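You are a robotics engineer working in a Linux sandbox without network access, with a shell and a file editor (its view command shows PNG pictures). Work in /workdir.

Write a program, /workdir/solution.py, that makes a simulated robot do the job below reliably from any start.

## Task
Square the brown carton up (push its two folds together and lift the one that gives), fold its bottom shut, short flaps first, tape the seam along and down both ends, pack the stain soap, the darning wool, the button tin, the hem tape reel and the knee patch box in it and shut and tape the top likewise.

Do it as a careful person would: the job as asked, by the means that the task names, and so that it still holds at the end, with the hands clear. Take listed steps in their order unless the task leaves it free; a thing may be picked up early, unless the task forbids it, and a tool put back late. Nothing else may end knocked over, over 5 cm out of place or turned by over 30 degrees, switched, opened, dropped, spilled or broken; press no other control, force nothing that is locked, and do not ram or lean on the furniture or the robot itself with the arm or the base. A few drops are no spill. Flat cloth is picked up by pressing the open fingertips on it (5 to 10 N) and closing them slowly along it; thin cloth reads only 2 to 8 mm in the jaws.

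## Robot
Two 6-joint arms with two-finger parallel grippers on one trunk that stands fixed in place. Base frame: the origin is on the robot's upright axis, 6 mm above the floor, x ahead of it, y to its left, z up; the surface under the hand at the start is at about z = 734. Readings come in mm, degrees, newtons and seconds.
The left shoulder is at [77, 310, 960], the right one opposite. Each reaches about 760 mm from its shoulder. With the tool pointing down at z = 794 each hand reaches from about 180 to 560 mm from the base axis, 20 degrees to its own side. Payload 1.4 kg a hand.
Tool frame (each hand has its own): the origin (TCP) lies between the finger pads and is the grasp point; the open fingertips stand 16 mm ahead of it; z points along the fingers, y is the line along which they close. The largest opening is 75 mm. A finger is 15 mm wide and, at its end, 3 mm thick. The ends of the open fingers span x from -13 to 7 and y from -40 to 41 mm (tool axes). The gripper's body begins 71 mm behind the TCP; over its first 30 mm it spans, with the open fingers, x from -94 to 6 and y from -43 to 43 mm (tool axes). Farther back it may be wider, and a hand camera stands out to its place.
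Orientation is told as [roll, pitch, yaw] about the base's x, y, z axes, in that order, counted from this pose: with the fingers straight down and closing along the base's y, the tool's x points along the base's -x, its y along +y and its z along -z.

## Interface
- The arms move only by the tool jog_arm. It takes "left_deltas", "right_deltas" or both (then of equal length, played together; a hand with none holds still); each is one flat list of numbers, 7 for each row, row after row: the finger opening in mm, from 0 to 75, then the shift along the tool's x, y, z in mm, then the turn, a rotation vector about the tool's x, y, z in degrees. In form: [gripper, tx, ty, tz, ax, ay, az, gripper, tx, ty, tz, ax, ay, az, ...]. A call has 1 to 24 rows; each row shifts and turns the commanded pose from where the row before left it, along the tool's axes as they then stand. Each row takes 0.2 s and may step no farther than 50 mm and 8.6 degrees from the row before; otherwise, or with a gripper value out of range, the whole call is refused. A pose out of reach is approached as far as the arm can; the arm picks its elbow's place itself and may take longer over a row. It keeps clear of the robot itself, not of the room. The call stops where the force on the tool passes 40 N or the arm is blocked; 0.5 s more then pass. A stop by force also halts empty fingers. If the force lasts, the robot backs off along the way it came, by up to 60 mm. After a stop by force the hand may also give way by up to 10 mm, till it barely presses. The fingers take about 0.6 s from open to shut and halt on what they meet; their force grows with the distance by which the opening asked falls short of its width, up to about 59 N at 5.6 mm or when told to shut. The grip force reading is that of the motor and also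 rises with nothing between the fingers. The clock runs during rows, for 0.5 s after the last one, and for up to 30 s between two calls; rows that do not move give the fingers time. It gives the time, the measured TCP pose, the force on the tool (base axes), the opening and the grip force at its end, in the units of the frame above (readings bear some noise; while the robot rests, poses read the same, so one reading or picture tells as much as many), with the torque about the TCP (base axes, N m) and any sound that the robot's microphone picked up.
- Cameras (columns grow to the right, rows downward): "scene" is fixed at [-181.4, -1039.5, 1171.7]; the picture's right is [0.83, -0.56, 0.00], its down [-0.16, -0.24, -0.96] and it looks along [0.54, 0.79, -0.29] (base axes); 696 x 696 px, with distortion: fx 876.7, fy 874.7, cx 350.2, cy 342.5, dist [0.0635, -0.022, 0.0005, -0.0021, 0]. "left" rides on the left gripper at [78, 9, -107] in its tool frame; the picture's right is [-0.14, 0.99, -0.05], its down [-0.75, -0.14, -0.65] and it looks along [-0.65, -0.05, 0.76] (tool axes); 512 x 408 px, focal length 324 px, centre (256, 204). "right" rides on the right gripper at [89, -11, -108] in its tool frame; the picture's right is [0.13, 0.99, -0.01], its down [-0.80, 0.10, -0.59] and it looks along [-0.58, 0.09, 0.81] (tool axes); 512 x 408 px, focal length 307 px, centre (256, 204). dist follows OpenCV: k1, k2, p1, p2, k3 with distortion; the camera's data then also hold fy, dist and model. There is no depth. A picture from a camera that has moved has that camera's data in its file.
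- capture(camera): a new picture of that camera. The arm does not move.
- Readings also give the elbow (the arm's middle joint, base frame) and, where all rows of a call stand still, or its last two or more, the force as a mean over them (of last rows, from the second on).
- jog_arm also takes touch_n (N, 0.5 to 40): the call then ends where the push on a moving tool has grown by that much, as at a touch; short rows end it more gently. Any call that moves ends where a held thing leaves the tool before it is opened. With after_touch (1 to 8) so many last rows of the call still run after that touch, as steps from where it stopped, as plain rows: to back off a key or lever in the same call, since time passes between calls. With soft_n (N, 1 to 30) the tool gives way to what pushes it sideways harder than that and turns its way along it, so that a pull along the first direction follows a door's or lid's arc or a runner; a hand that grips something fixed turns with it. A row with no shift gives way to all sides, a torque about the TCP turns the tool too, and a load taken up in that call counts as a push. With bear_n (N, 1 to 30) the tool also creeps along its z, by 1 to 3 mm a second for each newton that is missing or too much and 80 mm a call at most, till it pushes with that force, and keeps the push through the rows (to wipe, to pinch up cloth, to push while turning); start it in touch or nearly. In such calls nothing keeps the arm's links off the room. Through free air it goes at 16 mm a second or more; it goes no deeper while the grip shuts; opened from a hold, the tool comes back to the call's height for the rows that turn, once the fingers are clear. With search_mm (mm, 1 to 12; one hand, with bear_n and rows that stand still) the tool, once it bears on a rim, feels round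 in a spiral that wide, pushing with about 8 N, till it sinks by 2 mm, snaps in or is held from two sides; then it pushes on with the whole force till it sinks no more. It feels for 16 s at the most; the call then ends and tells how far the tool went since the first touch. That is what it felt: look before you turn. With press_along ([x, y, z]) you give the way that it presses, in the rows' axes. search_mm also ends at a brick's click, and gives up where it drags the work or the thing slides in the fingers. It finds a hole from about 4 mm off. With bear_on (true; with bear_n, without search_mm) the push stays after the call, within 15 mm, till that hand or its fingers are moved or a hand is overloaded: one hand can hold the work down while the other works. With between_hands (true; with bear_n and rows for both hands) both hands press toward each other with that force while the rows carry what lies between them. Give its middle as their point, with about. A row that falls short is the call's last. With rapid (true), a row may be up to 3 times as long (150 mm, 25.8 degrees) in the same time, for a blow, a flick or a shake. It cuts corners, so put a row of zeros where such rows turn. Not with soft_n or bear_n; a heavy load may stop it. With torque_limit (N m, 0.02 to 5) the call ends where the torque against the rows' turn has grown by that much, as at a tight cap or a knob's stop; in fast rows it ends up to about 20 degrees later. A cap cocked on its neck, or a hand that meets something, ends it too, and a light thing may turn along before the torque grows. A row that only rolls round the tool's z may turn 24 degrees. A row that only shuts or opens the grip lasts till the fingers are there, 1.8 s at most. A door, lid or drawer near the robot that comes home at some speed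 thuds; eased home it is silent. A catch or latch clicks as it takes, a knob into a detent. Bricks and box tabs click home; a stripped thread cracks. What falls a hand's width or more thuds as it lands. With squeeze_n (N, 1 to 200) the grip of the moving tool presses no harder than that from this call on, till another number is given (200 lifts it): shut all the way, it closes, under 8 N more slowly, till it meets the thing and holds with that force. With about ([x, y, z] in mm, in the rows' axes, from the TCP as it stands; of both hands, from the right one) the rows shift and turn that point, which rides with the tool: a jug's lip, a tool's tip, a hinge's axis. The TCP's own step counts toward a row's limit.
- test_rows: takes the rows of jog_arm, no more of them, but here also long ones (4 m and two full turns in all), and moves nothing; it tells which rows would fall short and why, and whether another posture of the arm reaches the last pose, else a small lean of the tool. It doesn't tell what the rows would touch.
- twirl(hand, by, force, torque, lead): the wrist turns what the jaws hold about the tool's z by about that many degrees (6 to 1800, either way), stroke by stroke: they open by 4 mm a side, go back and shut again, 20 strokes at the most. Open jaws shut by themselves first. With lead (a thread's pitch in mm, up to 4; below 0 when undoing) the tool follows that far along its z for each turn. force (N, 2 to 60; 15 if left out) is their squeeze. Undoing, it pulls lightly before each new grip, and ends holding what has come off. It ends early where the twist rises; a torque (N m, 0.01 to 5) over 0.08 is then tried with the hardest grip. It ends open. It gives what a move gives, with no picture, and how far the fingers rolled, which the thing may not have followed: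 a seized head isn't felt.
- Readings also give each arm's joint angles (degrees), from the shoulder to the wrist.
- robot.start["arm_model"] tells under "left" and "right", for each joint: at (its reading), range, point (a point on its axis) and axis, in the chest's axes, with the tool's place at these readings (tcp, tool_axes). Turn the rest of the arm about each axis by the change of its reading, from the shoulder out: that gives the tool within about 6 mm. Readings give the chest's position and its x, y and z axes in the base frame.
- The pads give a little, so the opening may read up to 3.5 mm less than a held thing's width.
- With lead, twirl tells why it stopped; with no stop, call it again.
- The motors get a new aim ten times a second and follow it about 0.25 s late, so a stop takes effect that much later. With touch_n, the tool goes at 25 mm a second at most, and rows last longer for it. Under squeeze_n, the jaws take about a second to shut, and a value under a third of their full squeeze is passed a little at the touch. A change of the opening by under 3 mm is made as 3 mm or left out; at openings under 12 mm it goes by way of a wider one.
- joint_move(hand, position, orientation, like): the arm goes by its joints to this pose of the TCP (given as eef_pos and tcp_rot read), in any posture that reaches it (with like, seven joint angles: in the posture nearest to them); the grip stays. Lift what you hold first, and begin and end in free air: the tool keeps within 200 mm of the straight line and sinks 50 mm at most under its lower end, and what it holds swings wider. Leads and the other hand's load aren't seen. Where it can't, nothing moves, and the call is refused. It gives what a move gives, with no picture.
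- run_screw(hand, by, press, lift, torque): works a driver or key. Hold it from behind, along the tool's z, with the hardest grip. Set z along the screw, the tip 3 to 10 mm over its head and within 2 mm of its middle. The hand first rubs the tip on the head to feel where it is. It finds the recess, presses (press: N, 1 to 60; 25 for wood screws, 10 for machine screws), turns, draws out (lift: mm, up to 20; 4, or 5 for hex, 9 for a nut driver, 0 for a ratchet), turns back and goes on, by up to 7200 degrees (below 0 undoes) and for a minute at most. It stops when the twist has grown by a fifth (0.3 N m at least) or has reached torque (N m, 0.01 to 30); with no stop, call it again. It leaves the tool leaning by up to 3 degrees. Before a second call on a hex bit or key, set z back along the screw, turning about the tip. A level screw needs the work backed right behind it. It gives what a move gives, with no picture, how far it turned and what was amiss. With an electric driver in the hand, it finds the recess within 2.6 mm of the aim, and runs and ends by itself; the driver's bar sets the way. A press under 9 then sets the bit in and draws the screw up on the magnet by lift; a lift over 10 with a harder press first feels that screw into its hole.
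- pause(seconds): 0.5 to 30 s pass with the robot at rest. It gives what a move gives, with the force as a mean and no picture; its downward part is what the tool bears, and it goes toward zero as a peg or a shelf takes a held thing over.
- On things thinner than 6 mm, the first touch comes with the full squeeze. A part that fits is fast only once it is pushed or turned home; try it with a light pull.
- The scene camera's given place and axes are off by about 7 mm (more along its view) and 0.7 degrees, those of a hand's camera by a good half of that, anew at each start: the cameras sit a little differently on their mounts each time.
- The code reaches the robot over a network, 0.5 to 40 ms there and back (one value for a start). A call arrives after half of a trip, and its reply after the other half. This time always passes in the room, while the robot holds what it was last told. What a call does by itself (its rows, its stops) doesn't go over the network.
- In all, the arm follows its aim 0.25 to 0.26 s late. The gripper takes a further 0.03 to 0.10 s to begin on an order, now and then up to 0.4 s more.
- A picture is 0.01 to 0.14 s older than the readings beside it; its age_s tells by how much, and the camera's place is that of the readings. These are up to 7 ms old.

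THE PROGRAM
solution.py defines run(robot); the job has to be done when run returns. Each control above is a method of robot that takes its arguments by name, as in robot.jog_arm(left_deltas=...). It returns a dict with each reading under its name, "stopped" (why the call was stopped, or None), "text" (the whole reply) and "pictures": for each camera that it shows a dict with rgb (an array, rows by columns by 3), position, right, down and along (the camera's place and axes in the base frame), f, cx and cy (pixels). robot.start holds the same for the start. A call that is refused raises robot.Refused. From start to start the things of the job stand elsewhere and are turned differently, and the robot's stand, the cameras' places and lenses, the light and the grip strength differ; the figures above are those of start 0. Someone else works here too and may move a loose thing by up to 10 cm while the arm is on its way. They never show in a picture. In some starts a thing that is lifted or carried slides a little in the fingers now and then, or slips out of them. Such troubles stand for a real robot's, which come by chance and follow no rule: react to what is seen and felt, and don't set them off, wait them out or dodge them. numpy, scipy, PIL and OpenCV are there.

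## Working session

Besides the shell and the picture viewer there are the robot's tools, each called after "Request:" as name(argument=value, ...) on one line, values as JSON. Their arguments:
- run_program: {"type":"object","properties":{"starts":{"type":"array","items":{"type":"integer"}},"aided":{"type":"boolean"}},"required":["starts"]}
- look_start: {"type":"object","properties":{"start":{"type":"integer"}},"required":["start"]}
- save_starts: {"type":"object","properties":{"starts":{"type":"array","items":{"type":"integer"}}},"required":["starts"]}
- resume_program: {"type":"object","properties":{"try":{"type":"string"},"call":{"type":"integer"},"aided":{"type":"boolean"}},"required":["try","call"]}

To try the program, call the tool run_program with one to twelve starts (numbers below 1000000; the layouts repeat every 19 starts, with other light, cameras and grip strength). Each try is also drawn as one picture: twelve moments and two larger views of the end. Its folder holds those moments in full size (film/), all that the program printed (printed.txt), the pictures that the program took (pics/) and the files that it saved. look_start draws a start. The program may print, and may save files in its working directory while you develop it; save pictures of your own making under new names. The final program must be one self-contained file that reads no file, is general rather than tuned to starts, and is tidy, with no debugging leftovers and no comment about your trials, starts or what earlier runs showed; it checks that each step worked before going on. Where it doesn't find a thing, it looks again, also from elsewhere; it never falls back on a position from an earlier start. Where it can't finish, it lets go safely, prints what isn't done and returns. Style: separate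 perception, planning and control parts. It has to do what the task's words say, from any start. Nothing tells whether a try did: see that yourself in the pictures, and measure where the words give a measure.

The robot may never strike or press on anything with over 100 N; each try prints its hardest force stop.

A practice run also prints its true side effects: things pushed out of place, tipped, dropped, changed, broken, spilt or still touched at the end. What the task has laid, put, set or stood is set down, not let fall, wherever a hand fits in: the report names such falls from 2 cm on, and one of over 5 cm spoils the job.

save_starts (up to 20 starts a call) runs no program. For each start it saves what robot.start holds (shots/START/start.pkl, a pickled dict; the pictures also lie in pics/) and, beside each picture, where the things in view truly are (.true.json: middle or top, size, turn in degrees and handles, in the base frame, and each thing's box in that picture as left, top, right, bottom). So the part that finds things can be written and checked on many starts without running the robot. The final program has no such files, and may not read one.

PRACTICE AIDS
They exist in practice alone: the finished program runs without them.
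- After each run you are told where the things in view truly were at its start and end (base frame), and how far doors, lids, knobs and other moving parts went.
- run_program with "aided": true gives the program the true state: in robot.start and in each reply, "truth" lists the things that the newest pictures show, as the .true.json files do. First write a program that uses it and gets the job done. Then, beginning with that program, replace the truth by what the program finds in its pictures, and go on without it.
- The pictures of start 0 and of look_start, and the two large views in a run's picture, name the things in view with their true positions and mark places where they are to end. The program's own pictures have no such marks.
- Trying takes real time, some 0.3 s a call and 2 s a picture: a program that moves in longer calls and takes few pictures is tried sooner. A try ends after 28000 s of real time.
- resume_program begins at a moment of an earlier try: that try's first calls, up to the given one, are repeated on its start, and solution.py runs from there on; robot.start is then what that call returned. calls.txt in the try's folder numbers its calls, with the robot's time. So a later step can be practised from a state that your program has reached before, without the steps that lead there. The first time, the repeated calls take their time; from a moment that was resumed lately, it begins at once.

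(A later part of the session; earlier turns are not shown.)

```bash
cd /workdir && wc src/*.py dev/*.py && ls runs | tail -12
```

```text
   173    701   5227 src/00_head.py
   103    778   4921 src/10_arm.py
   182   1014   7799 src/20_things.py
   153    899   7506 src/30_cameras.py
   184   1446  10636 src/35_fitting.py
   133    886   7178 src/40_finding.py
    73    436   3345 src/50_paths.py
   520   3494  25306 src/55_plans.py
   199   1007   9331 src/70_control.py
   144    639   6425 src/75_bench.py
   215   1228  10822 src/80_carton.py
   155    759   7157 src/82_things.py
    84    276   2925 src/90_job.py
     9     44    510 dev/ed.py
    16     43    878 dev/g1.py
    12     26    713 dev/g2.py
    10     19    666 dev/g3.py
     4      9    101 dev/h1.py
    13     42   1147 dev/k1.py
    27     80   1743 dev/k2.py
    10     25    641 dev/k3.py
    10     28    448 dev/k4.py
   184    798  12916 dev/lab.py
    15     60    748 dev/montage.py
    29    126   1536 dev/ov.py
    28    231   1794 dev/p1.py
    18     64   1009 dev/pics.py
     3     10    168 dev/sol.py
    10     36    497 dev/st.py
    29    109   1779 dev/t1.py
    16     79    840 dev/x1.py
     5     15    132 dev/x2.py
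     9     40    446 dev/x3.py
     5     12    531 dev/x4.py
     7     51    420 dev/x5.py
     9     20    393 dev/x6.py
  2796  15530 138634 total
060_start21
060_start22
061_start20
061_start21
061_start22
061_start23
061_start24
061_start25
062_start20
064_start19
065_start19
066_start19
```

```bash
cd /workdir && cat src/80_carton.py src/82_things.py src/90_job.py
```

```text
# ============================================================== control: working the carton

def fading(push, *shares):
    return push * vec(*shares)[:, None]


def lift_the_fold(bench):
    """Pin the lower layer, push the right fold toward the left one and lift it, so that the carton stays ajar."""
    scene, left, right = bench.scene, bench.left, bench.right
    ledge, ramp, fold = plan_ledge(scene), plan_lift(scene), scene.carton.left_fold
    across, table = axis(fold, 'x'), fold[2, 3]
    bench.approach(scene.carton.lying(fold, 15), right=(ramp(0, 16, 30), WIDE_FORK), left=(ledge(-140, 25), 0))
    left.point, right.point = LEDGE_CORNER, OUTER_TIP
    bench.play({'left': Move(ledge(-140, 0), push=-2 * Z), 'right': Move(ramp(0, 16, -2), push=-2 * Z)}, pace=6, rest=1)
    left_low, right_low = left.tip[2] - table, right.tip[2] - table - 1.5
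    height = left_low + 6
    bench.move('left', ledge(-138, height), push=0 * Z, rows=3)
    for y in range(-134, -113, 4):
        height += .8 * np.clip(table + left_low + 8 - left.tip[2], -3, 3)
        bench.move('left', ledge(y, height), rows=2)
    bench.move('left', ledge(y, left_low + 3), push=-4 * Z, rows=4)
    bench.move('left', push=-13 * Z, rows=5)
    pinned = left.tip[2]
    bench.move('right', ramp(0, -3, right_low), push=-across - Z, pace=6)
    bench.play({'left': Move(push=3 * across - 13 * Z), 'right': Move(ramp(0, -6, right_low), push=-5.5 * across - Z)},
               rows=4)
    lift = 0
    for corner in (3, 8, 14, 21, 29, 38, 47):
        inward = np.interp(corner, (30, 58), (5.5, 4.5)) * across
        lift = np.clip(lift + .3 * right.miss[2] + (corner < 15), -2, 4)
        bench.play({'left': Move(push=.6 * inward - 13 * Z),
                    'right': Move(ramp(corner, -6, right_low), push=lift * Z - inward)}, pace=6, rows=3)
        if norm(right.miss) > 28 or left.tip[2] > pinned + 6:
            break
    bench.wait(3)
    bench.move('right', ramp(corner * vec(.83, .66, .5, .35), -6), push=fading(right.push, .6, .3, 0, 0), pace=6)
    bench.move('left', push=-2 * Z, rows=3)
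    bench.move('right', ramp(.35 * corner, 16, 6))
    bench.move('left', ledge(vec(-138, -150), vec(left_low + 6, 30)), push=0 * Z)


def push_the_folds_together(bench):
    """Open the carton well past square, so that it springs back to square."""
    scene, left, right = bench.scene, bench.left, bench.right
    on_left, on_right, fold, squared = plan_squaring(scene)
    ajar = scene.carton.corner
    bench.approach(squared, right=(on_right(ajar, 15, 30), FORK), left=(on_left(ajar, 15, 30), 0))
    right.point = INNER_TIP

    def push(corner, left_push, right_push, out=0):
        bench.play({'left': Move(on_left(corner, out), push=left_push),
                    'right': Move(on_right(corner, out), push=right_push)}, pace=6, rows=3)

    across = axis(fold(ajar), 'x')
    push(ajar, -2 * Z, -.5 * Z, 15)
    push(ajar, 2 * across - 2 * Z, -2 * across - .7 * Z)
    left_bias = right_bias = 0 * Z
    for corner in (ajar + 6, ajar + 13, *np.arange(108, ajar + 19, -11.5)[::-1]):
        slope = WIDTH * sin(corner) / (LENGTH - 15 + WIDTH * cos(corner))
        turning = min((corner - ajar) / 4, np.interp(corner, (25, 100), (2.6, 4.2)))
        squeeze, across = turning / (sin(corner) - slope * cos(corner)), axis(fold(corner), 'x')
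        push(corner, (squeeze * (1 - .3 * slope) - right_bias @ across) * across - 2 * Z + left_bias,
             right_bias - squeeze * (across + slope * Z))
        if max(norm(left.miss), norm(right.miss)) > 40:
            raise Trouble('the folds did not give')
        left_bias = left_bias + .5 * left.spring(left.miss) * (1 - Z)
        right_bias = right_bias + .5 * right.spring(right.miss)

    def onward(corner):
        return Z * cos(corner) - across * sin(corner)

    def bearing_down(corner, turning):
        return (Z + .2 * across) * np.clip(turning / ((Z + .2 * across) @ onward(corner)), -12, 0)

    turning = right.push @ onward(corner)
    push(corner, 0 * Z, bearing_down(corner, turning))
    scene.carton = scene.carton.lying(fold(corner), corner)
    bench.move('left', way_out(bench.space('left'), left.aim, -axis(left.aim, 'z'), (30, 30)))
    bench.park('left')
    for corner in (116, 124, 132, 138):
        bench.move('right', on_right(corner), push=bearing_down(corner, max(turning, 2)), pace=6, rows=3)
        turning += .1 * right.miss @ onward(corner)
    bench.move('right', on_right(np.linspace(125, 75, 6)), push=fading(right.push, .85, .7, .5, .2, 0, 0), pace=6)
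    bench.move('right', on_right(75, 10, 30))


def open_the_carton(bench):
    act = lift_the_fold if bench.scene.carton.corner < 12 else push_the_folds_together
    act(bench)


def stand_the_carton_up(bench):
    way_in, poses, stood = plan_standing(bench.scene)
    bench.approach(stood, right=(way_in[0], 60))
    bench.move('right', np.r_[way_in[1:], poses[:1]], rest=1)
    bench.pinch('right')
    bench.move('right', poses[1:], rows=3)
    bench.unpinch('right', 40)
    bench.scene.carton = stood
    bench.move('right', way_out(bench.space('right'), poses[-1], Z, (25, 30)), pace=8)


def slide_the_carton(bench, x, y, yaw):
    way_in, poses, slid = plan_slide(bench.scene, x, y, yaw)
    bench.approach(slid, right=(way_in[0], 40))
    bench.move('right', way_in[1], pace=8)
    bench.pinch('right')
    bench.move('right', poses[1:], pace=12, rest=2)
    bench.unpinch('right', 40)
    bench.move('right', poses[-1] @ inv(way_in[1]) @ way_in[0])


def fold_a_short_flap(bench, k):
    """Bend it in a pinch, then press it on, always downward, so that the carton does not slide."""
    carton, right = bench.scene.carton, bench.right
    tool, first = plan_fold(bench.scene, k), min(carton.upper[k], PINCHED_TO)

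    def down(angle):
        outward = np.interp(angle, (20, 48, 57, 90, 130), (0, .33, .22, 0, -.25))
        return -Z - outward[..., None] * axis(carton.wall(k), 'y')

    bench.approach(replace(carton.folded([k], 82), corner=90), right=(tool(first, 30), 40))
    bench.move('right', tool(first), pace=8)
    bench.pinch('right')
    angles = np.linspace(first, PINCHED_TO, 6)[1:]
    bench.move('right', tool(angles), push=fading(down(angles), 3, 4, 5, 6, 7), pace=6, rest=1)
    angles = np.linspace(PINCHED_TO + 1, PRESSED_TO, 13)
    bench.move('right', tool(angles[0]), fold_gap(angles[0]), rest=2)
    right.pinching = False
    for angle in angles[1:]:
        bench.move('right', tool(angle), fold_gap(angle), np.clip(.7 - right.force[2], 5, 11) * down(angle),
                   pace=12, rows=2)
        if norm(right.miss) > 24:
            break
    bench.wait(8)
    back = tool(angle - vec(15, 30, 45), turned_as=angle)
    bench.move('right', np.r_[back, shift(20 * Z) @ back[-1:]], push=fading(right.push, .55, .2, 0, 0), pace=6)


def crease_a_short_flap(bench, k):
    """Squeeze it toward its wall, so that it stays down and lets the long flaps pass."""
    carton, tool = bench.scene.carton, plan_tuck(bench.scene, k)
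    angles = np.linspace(carton.upper[k], 135, 4)
    bench.approach(carton.folded([k], 90), right=(tool(angles[0], 25), 75))
    bench.move('right', tool(angles), tuck_gap(angles), fading(-Z, 0, 2, 3, 3.5), pace=6, rest=1)
    if norm(bench.right.miss) < 20:
        bench.move('right', opening=tuck_gap(TUCKED_TO), push=-2.5 * Z, rows=4, squeeze_n=14)
        bench.wait(5)
        bench.move('right', opening=tuck_gap(135), rows=2)
    angles = vec(115, 95, 85)
    bench.move('right', tool(angles, vec(0, 0, 30)), tuck_gap(angles), fading(-Z, 1, 0, 0), pace=8)


def break_a_long_crease(bench, k):
    """Bend a long flap in a pinch; unbroken, its crease is so stiff that a push would shift the carton."""
    carton, tool = bench.scene.carton, plan_breaking(bench.scene, k)
    angles = np.linspace(carton.upper[k], BROKEN_AT, 6)
    down = -Z - np.outer(np.interp(angles[1:], (20, BROKEN_AT), (0, .2)), axis(carton.wall(k), 'y'))
    bench.approach(carton.folded([k], BROKEN_REST), right=(tool(angles[0], 40), 40))
    bench.move('right', tool(angles[0]), pace=8)
    bench.pinch('right')
    bench.move('right', tool(angles[1:]), push=fading(down, 5, 7, 8, 8, 8), pace=6, rest=10)
    bench.move('right', tool(np.linspace(BROKEN_AT, BROKEN_REST, 4)[1:]), push=fading(-Z, 5, 2, 0), pace=6)
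    bench.unpinch('right', 30)
    bench.move('right', tool(BROKEN_REST, 40))


def fold_the_long_flaps(bench):
    """Push both in at once, so that the pushes balance."""
    carton = bench.scene.carton
    flaps = side_flaps(carton)
    tools = {hand: plan_long_flap(bench.scene, hand) for hand in reversed(HANDS)}
    first = {hand: carton.upper[k] for hand, k in flaps.items()}

    def bending(hand, angle):
        return -np.interp(angle - first[hand], (0, 26), (0, 6)) * axis(carton.flap(flaps[hand], angle), 'y')

    bench.approach(carton.folded(LONG, 48), **{hand: (tool(first[hand], 25), 0) for hand, tool in tools.items()})
    bench.play({hand: Move(tool(first[hand])) for hand, tool in tools.items()}, pace=6)
    reached = dict(first)
    for share in np.linspace(.1, 1, 10):
        moves = {}
        for hand, arm in bench.arms.items():
            angle = first[hand] + share * (88 - first[hand])
            push = arm.push + .7 * arm.spring(arm.miss) + bending(hand, angle) - bending(hand, reached[hand])
            moves[hand], reached[hand] = Move(tools[hand](angle), push=at_most(push, 13)), angle
        bench.play(moves, pace=4, rows=2)
        if max(norm(arm.miss) for arm in bench.arms.values()) > 35:
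            raise Trouble('the long flaps jam')
    bench.play({hand: Move(tool(vec(70, 55, 45, 40), vec(0, 0, 0, 20)), push=fading(bench.arms[hand].push, .5, 0, 0, 0))
                for hand, tool in tools.items()}, pace=6)


def turn_the_carton_over(bench):
    """Lift it between the fingertips of both hands and roll them till its closed end is down."""
    course, tools, upturned = plan_turning_over(bench.scene)
    bias = {hand: 0 * Z for hand in HANDS}

    def hold(k, squeeze, lift=0, off=0, **timing):
        across = axis(course[k], 'y')
        bench.play({hand: Move(tools[hand](k, off), push=lift * Z - side * squeeze * across + bias[hand])
                    for hand, side in zip(HANDS, (1, -1))}, **timing)
        for hand, arm in bench.arms.items():
            back = arm.spring(arm.miss - across * (arm.miss @ across))
            bias[hand] = at_most(.7 * bias[hand] + .3 * (back - across * (back @ across)), squeeze / 4 + .01)

    bench.approach(upturned, **{hand: (tools[hand](0, 25), 0) for hand in reversed(HANDS)})
    hold(0, 1, pace=6)
    hold(0, 7.5, rows=5)
    for k in range(1, len(course) - 1):
        hold(k, 7.5, .5, pace=7)
    hold(-1, 7, -1, pace=6)
    hold(-1, 3, -2, rows=5)
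    hold(-1, 0, rows=4)
    hold(-1, 0, off=25, pace=6)
# ============================================================== control: taking and laying down

def locate(bench, name):
    """Find a thing anew; the cameras go to other places till one of them shows it."""
    thing, views = bench.scene.things[name], []
    nearer = 'left' if thing.pose[1, 3] > -100 else 'right'
    bearing = atan2(*(SHOULDER[nearer] - place(thing.pose))[1::-1])
    for hand, turned, elevation, distance in ((nearer, 0, 65, 300), (nearer, 40, 55, 380), (nearer, -40, 55, 380)):
        views.append(bench.look(hand, place(thing.pose), bearing + turned, elevation, distance))
        found = find_thing(views, bench.scene, thing)
        if found:
            bench.scene.things[name] = found
            return found
    raise Trouble(f'the {name} was not found')


def take(bench, thing, pick):
    arm = bench.arms[pick.hand]
    bench.go(arm.hand, pick.way[-1], pick.opening)
    if not still_there([bench.view(arm.hand)], bench.scene, thing):
        raise Moved(f'the {thing.name} has moved')
    bench.move(arm.hand, pick.way[-2::-1], pace=8, rest=1)
    bench.move(arm.hand, push=at_most(arm.spring(arm.miss), 3), rows=2)
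    if norm(arm.miss) > 10:
        raise Trouble(f'the fingers did not get round the {thing.name}')
    bench.move(arm.hand, opening=0, push=0 * Z, rows=4, rest=4, squeeze_n=thing.squeeze)
    if abs(arm.gap - thing.width) > 7:
        bench.move(arm.hand, opening=pick.opening, rows=3)
        raise Trouble(f'the fingers missed the {thing.name}')
    arm.held = thing.moved(shift(place(inv(arm.pose) @ arm.aim) * (1 - Y)) @ inv(pick.grip))
    for share in (.5, 1):
        arm.weight = share * thing.weight
        bench.move(arm.hand, between(*pick.way[:2], share / 4), rows=2)
    bench.move(arm.hand, pick.way[1:])


def lay_down(bench, arm, way, opening):
    """Follow the way backward till the held thing bears on what lies under it, let go and come out again."""
    bench.go(arm.hand, way[-1])
    bench.move(arm.hand, way[-2:0:-1], pace=8)
    steady = at_most(arm.spring(arm.miss * (1 - Z)), 2) * (1 - Z)
    bench.move(arm.hand, way[0], push=steady, pace=5)
    arm.weight = 0
    bench.move(arm.hand, push=steady - 3.5 * Z, rows=3, rest=1)
    if norm(arm.miss) > 15:
        arm.weight = arm.held.weight
        bench.move(arm.hand, way[1:], push=0 * Z)
        raise Trouble(f'the {arm.held.name} met something on its way down')
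    bench.scene.things[arm.held.name] = arm.held.moved(level(arm.pose @ arm.held.pose))
    bench.move(arm.hand, shift(-arm.miss * Z) @ way[0], push=steady, rows=2)
    arm.held = None
    bench.move(arm.hand, opening=opening, rows=1, rest=4)
    bench.move(arm.hand, way[1:], push=0 * Z, pace=8)


# ============================================================== control: taping

def roll_along(bench, lid, course, bias):
    """Lead the gun's roller along a course; the bias makes up for what drags it off its way."""
    right, axes = bench.right, lid[:3, :3]
    for roll in course:
        outward = Z if roll.up > 5 else X * np.sign(roll.along)
        drawing = 0 if roll.draw is None else 2.3 * vec(cos(roll.draw), 0, sin(roll.draw))
        bench.move('right', gun_at(lid, roll) @ inv(right.held.pose), push=axes @ (drawing - roll.press * outward) + bias,
                   pace=5, rows=2)
        miss = axes.T @ right.miss
        if roll.press:
            miss -= outward * (miss @ outward)
        bias = at_most(.85 * bias + .6 * right.spring(axes @ miss), 3)
    return bias


def hold_the_long_flaps(bench, gun):
    carton = bench.scene.carton
    tool, opening = plan_straddle(bench.scene, gun)
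    angles = np.linspace(min(carton.upper[1], carton.upper[3]), 90, 6)
    shut = carton.folded(range(4), 90)
    bench.approach(shut, left=(tool(angles[0], 25), min(opening(angles[0]) + 15, 75)))
    bench.move('left', tool(angles[0]), pace=6)
    bench.move('left', tool(angles[1:]), opening(angles[1:]), fading(-Z, 3, 6, 9, 12, 14), pace=4, rows=3)
    bench.move('left', push=-19 * Z, rows=3)
    if bench.left.miss[2] < -10:
        raise Trouble('the long flaps do not lie flat')
    bench.scene.carton, bench.scene.doubts = shut, []


def draw_the_tape(bench):
    """Up the far end, along the seam and down the near end, while the left hand holds the flaps."""
    scene, left, right = bench.scene, bench.left, bench.right
    lid = scene.carton.lid
    hold_the_long_flaps(bench, right.held.moved(gun_at(lid, ONTO_LID[-1])))
    bench.go('right', gun_at(lid, READY) @ inv(right.held.pose))
    right.point = apply(right.held.pose, ROLLER)
    bias = roll_along(bench, lid, UP_FAR_END + ONTO_LID, 0 * Z)
    bench.move('left', shift(20 * Z) @ left.aim, push=0 * Z, rows=4)
    bench.move('left', shift(25 * Z) @ beside_seam(lid), 0)
    bench.move('left', beside_seam(lid), pace=5)
    bench.move('left', push=-19 * Z, rows=4)
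    bias = roll_along(bench, lid, ALONG_SEAM + DOWN_NEAR_END, bias)
    for roll in CUTTING:
        bias = roll_along(bench, lid, [roll], bias)
        if 'snap' in bench.heard:
            break
    roll_along(bench, lid, [roll._replace(along=142, press=0, draw=None), *AWAY], 0 * Z)
    bench.move('left', shift(40 * Z) @ left.aim, push=0 * Z)


def tape_the_seam(bench):
    """Take the gun, tape, and lay the gun back at its place."""
    scene, right = bench.scene, bench.right
    if not right.held:
        gun = locate(bench, GUN)
        take(bench, gun, plan_gun_pick(scene, gun))
    try:
        draw_the_tape(bench)
    except Trouble:
        bench.back_off()
        raise
    finally:
        if right.held:
            right.point = TIP
            lay_down(bench, right, plan_gun_way(scene, scene.things[GUN].pose @ inv(right.held.pose)), GUN_OPENING)


# ============================================================== control: packing

def pack(bench, name):
    """Put one of the goods in the carton; the left hand passes it on if the right one cannot reach it."""
    scene, left, right = bench.scene, bench.left, bench.right
    if not right.held:
        thing = locate(bench, name)
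        if scene.holds(thing):
            return
        tilt = stowing_tilt(thing)
        pick = plan_pick(scene, 'right', thing, tilt)
        if pick is None:
            pick = plan_pick(scene, 'left', thing)
            if pick is None:
                raise Trouble(f'the {name} is out of reach')
            way = plan_handing_on(scene, thing, pick, tilt)
            take(bench, thing, pick)
            lay_down(bench, left, way, pick.opening)
            return
        take(bench, thing, pick)
    seen = find_held([bench.view('right')], right.held.moved(right.pose @ right.held.pose))
    if seen:
        right.held = seen.moved(inv(right.pose) @ seen.pose)
    way = plan_stowing(scene, right.held)
    bench.go('right', way[-1])
    if not still_there([bench.view('right')], scene, scene.carton, right.held.moved(right.pose @ right.held.pose).blocks()):
        bench.watch()
        raise Moved('the carton has moved')
    lay_down(bench, right, way, grip_opening(right.held, 8))
    if not still_there([bench.view('right')], scene, scene.things[name]):
        locate(bench, name)
# ============================================================== the job

def square_up(bench):
    bench.until(lambda carton: carton.corner > 77, open_the_carton, tries=7)
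    bench.until(lambda carton: carton.pose[2, 2] > .9, stand_the_carton_up)


def bring_to(bench, x, y, yaw):
    def there(carton):
        return norm(place(carton.pose)[:2] - (x, y)) < 22 and abs(wrap(heading(carton.pose) - yaw, 180)) < 8
    bench.until(there, slide_the_carton, x, y, yaw)


def fold_shut(bench):
    scene = bench.scene
    for _ in range(3):
        for k in SHORT:
            bring_to(bench, *scene.sideways)
            bench.until(lambda carton, k=k: carton.upper[k] > 60, fold_a_short_flap, k)
        for k in reversed(SHORT):
            bring_to(bench, *scene.sideways)
            bench.attempt(crease_a_short_flap, k)
            bench.until(lambda carton, k=k: carton.upper[k] > 80, crease_a_short_flap, k)
        bench.until(lambda carton: taping_ease(scene, carton.lid[None])[0] > -1, slide_the_carton,
                    *plan_taping_place(scene), tries=4)
        for k in LONG:
            bench.until(lambda carton, k=k: carton.upper[k] > 17, break_a_long_crease, k)
        bench.attempt(fold_the_long_flaps)
        if min(scene.carton.upper) > 35:
            return
    raise Trouble('the long flaps do not fold')


def tape(bench):
    for _ in range(3):
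        bench.heard = ''
        bench.attempt(tape_the_seam)
        if bench.scene.carton.shut and 'snap' in bench.heard:
            return
    raise Trouble('the tape does not hold')


def turn_over(bench):
    scene = bench.scene
    bench.until(lambda carton: carton.pose[2, 2] < -.9, turn_the_carton_over)
    scene.carton = scene.carton.other_end()


def pack_all(bench):
    scene = bench.scene
    bring_to(bench, *scene.sideways)
    for name in GOODS:
        for _ in range(6):
            try:
                pack(bench, name)
            except Trouble as trouble:
                print(f'Setback: {trouble}.')
                bench.back_off()
            if scene.holds(scene.things[name]):
                break
        else:
            raise Trouble(f'the {name} is not in the carton')
    bench.watch()


STEPS = (('find the things', Bench.survey), ('square the carton up', square_up),
         ('fold the bottom shut', fold_shut), ('tape the bottom', tape), ('turn the carton over', turn_over),
         ('pack the goods', pack_all), ('fold the top shut', fold_shut), ('tape the top', tape))


def run(robot):
    bench = Bench(robot)
    for k, (_, step) in enumerate(STEPS):
        try:
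            step(bench)
        except Trouble as trouble:
            print(f"Not done: {', '.join(what for what, _ in STEPS[k:])} ({trouble}).")
            bench.back_off()
            break
    else:
        print('The carton is packed and sealed.')
    for hand in HANDS:
        with suppress(Trouble):
            bench.park(hand)
```

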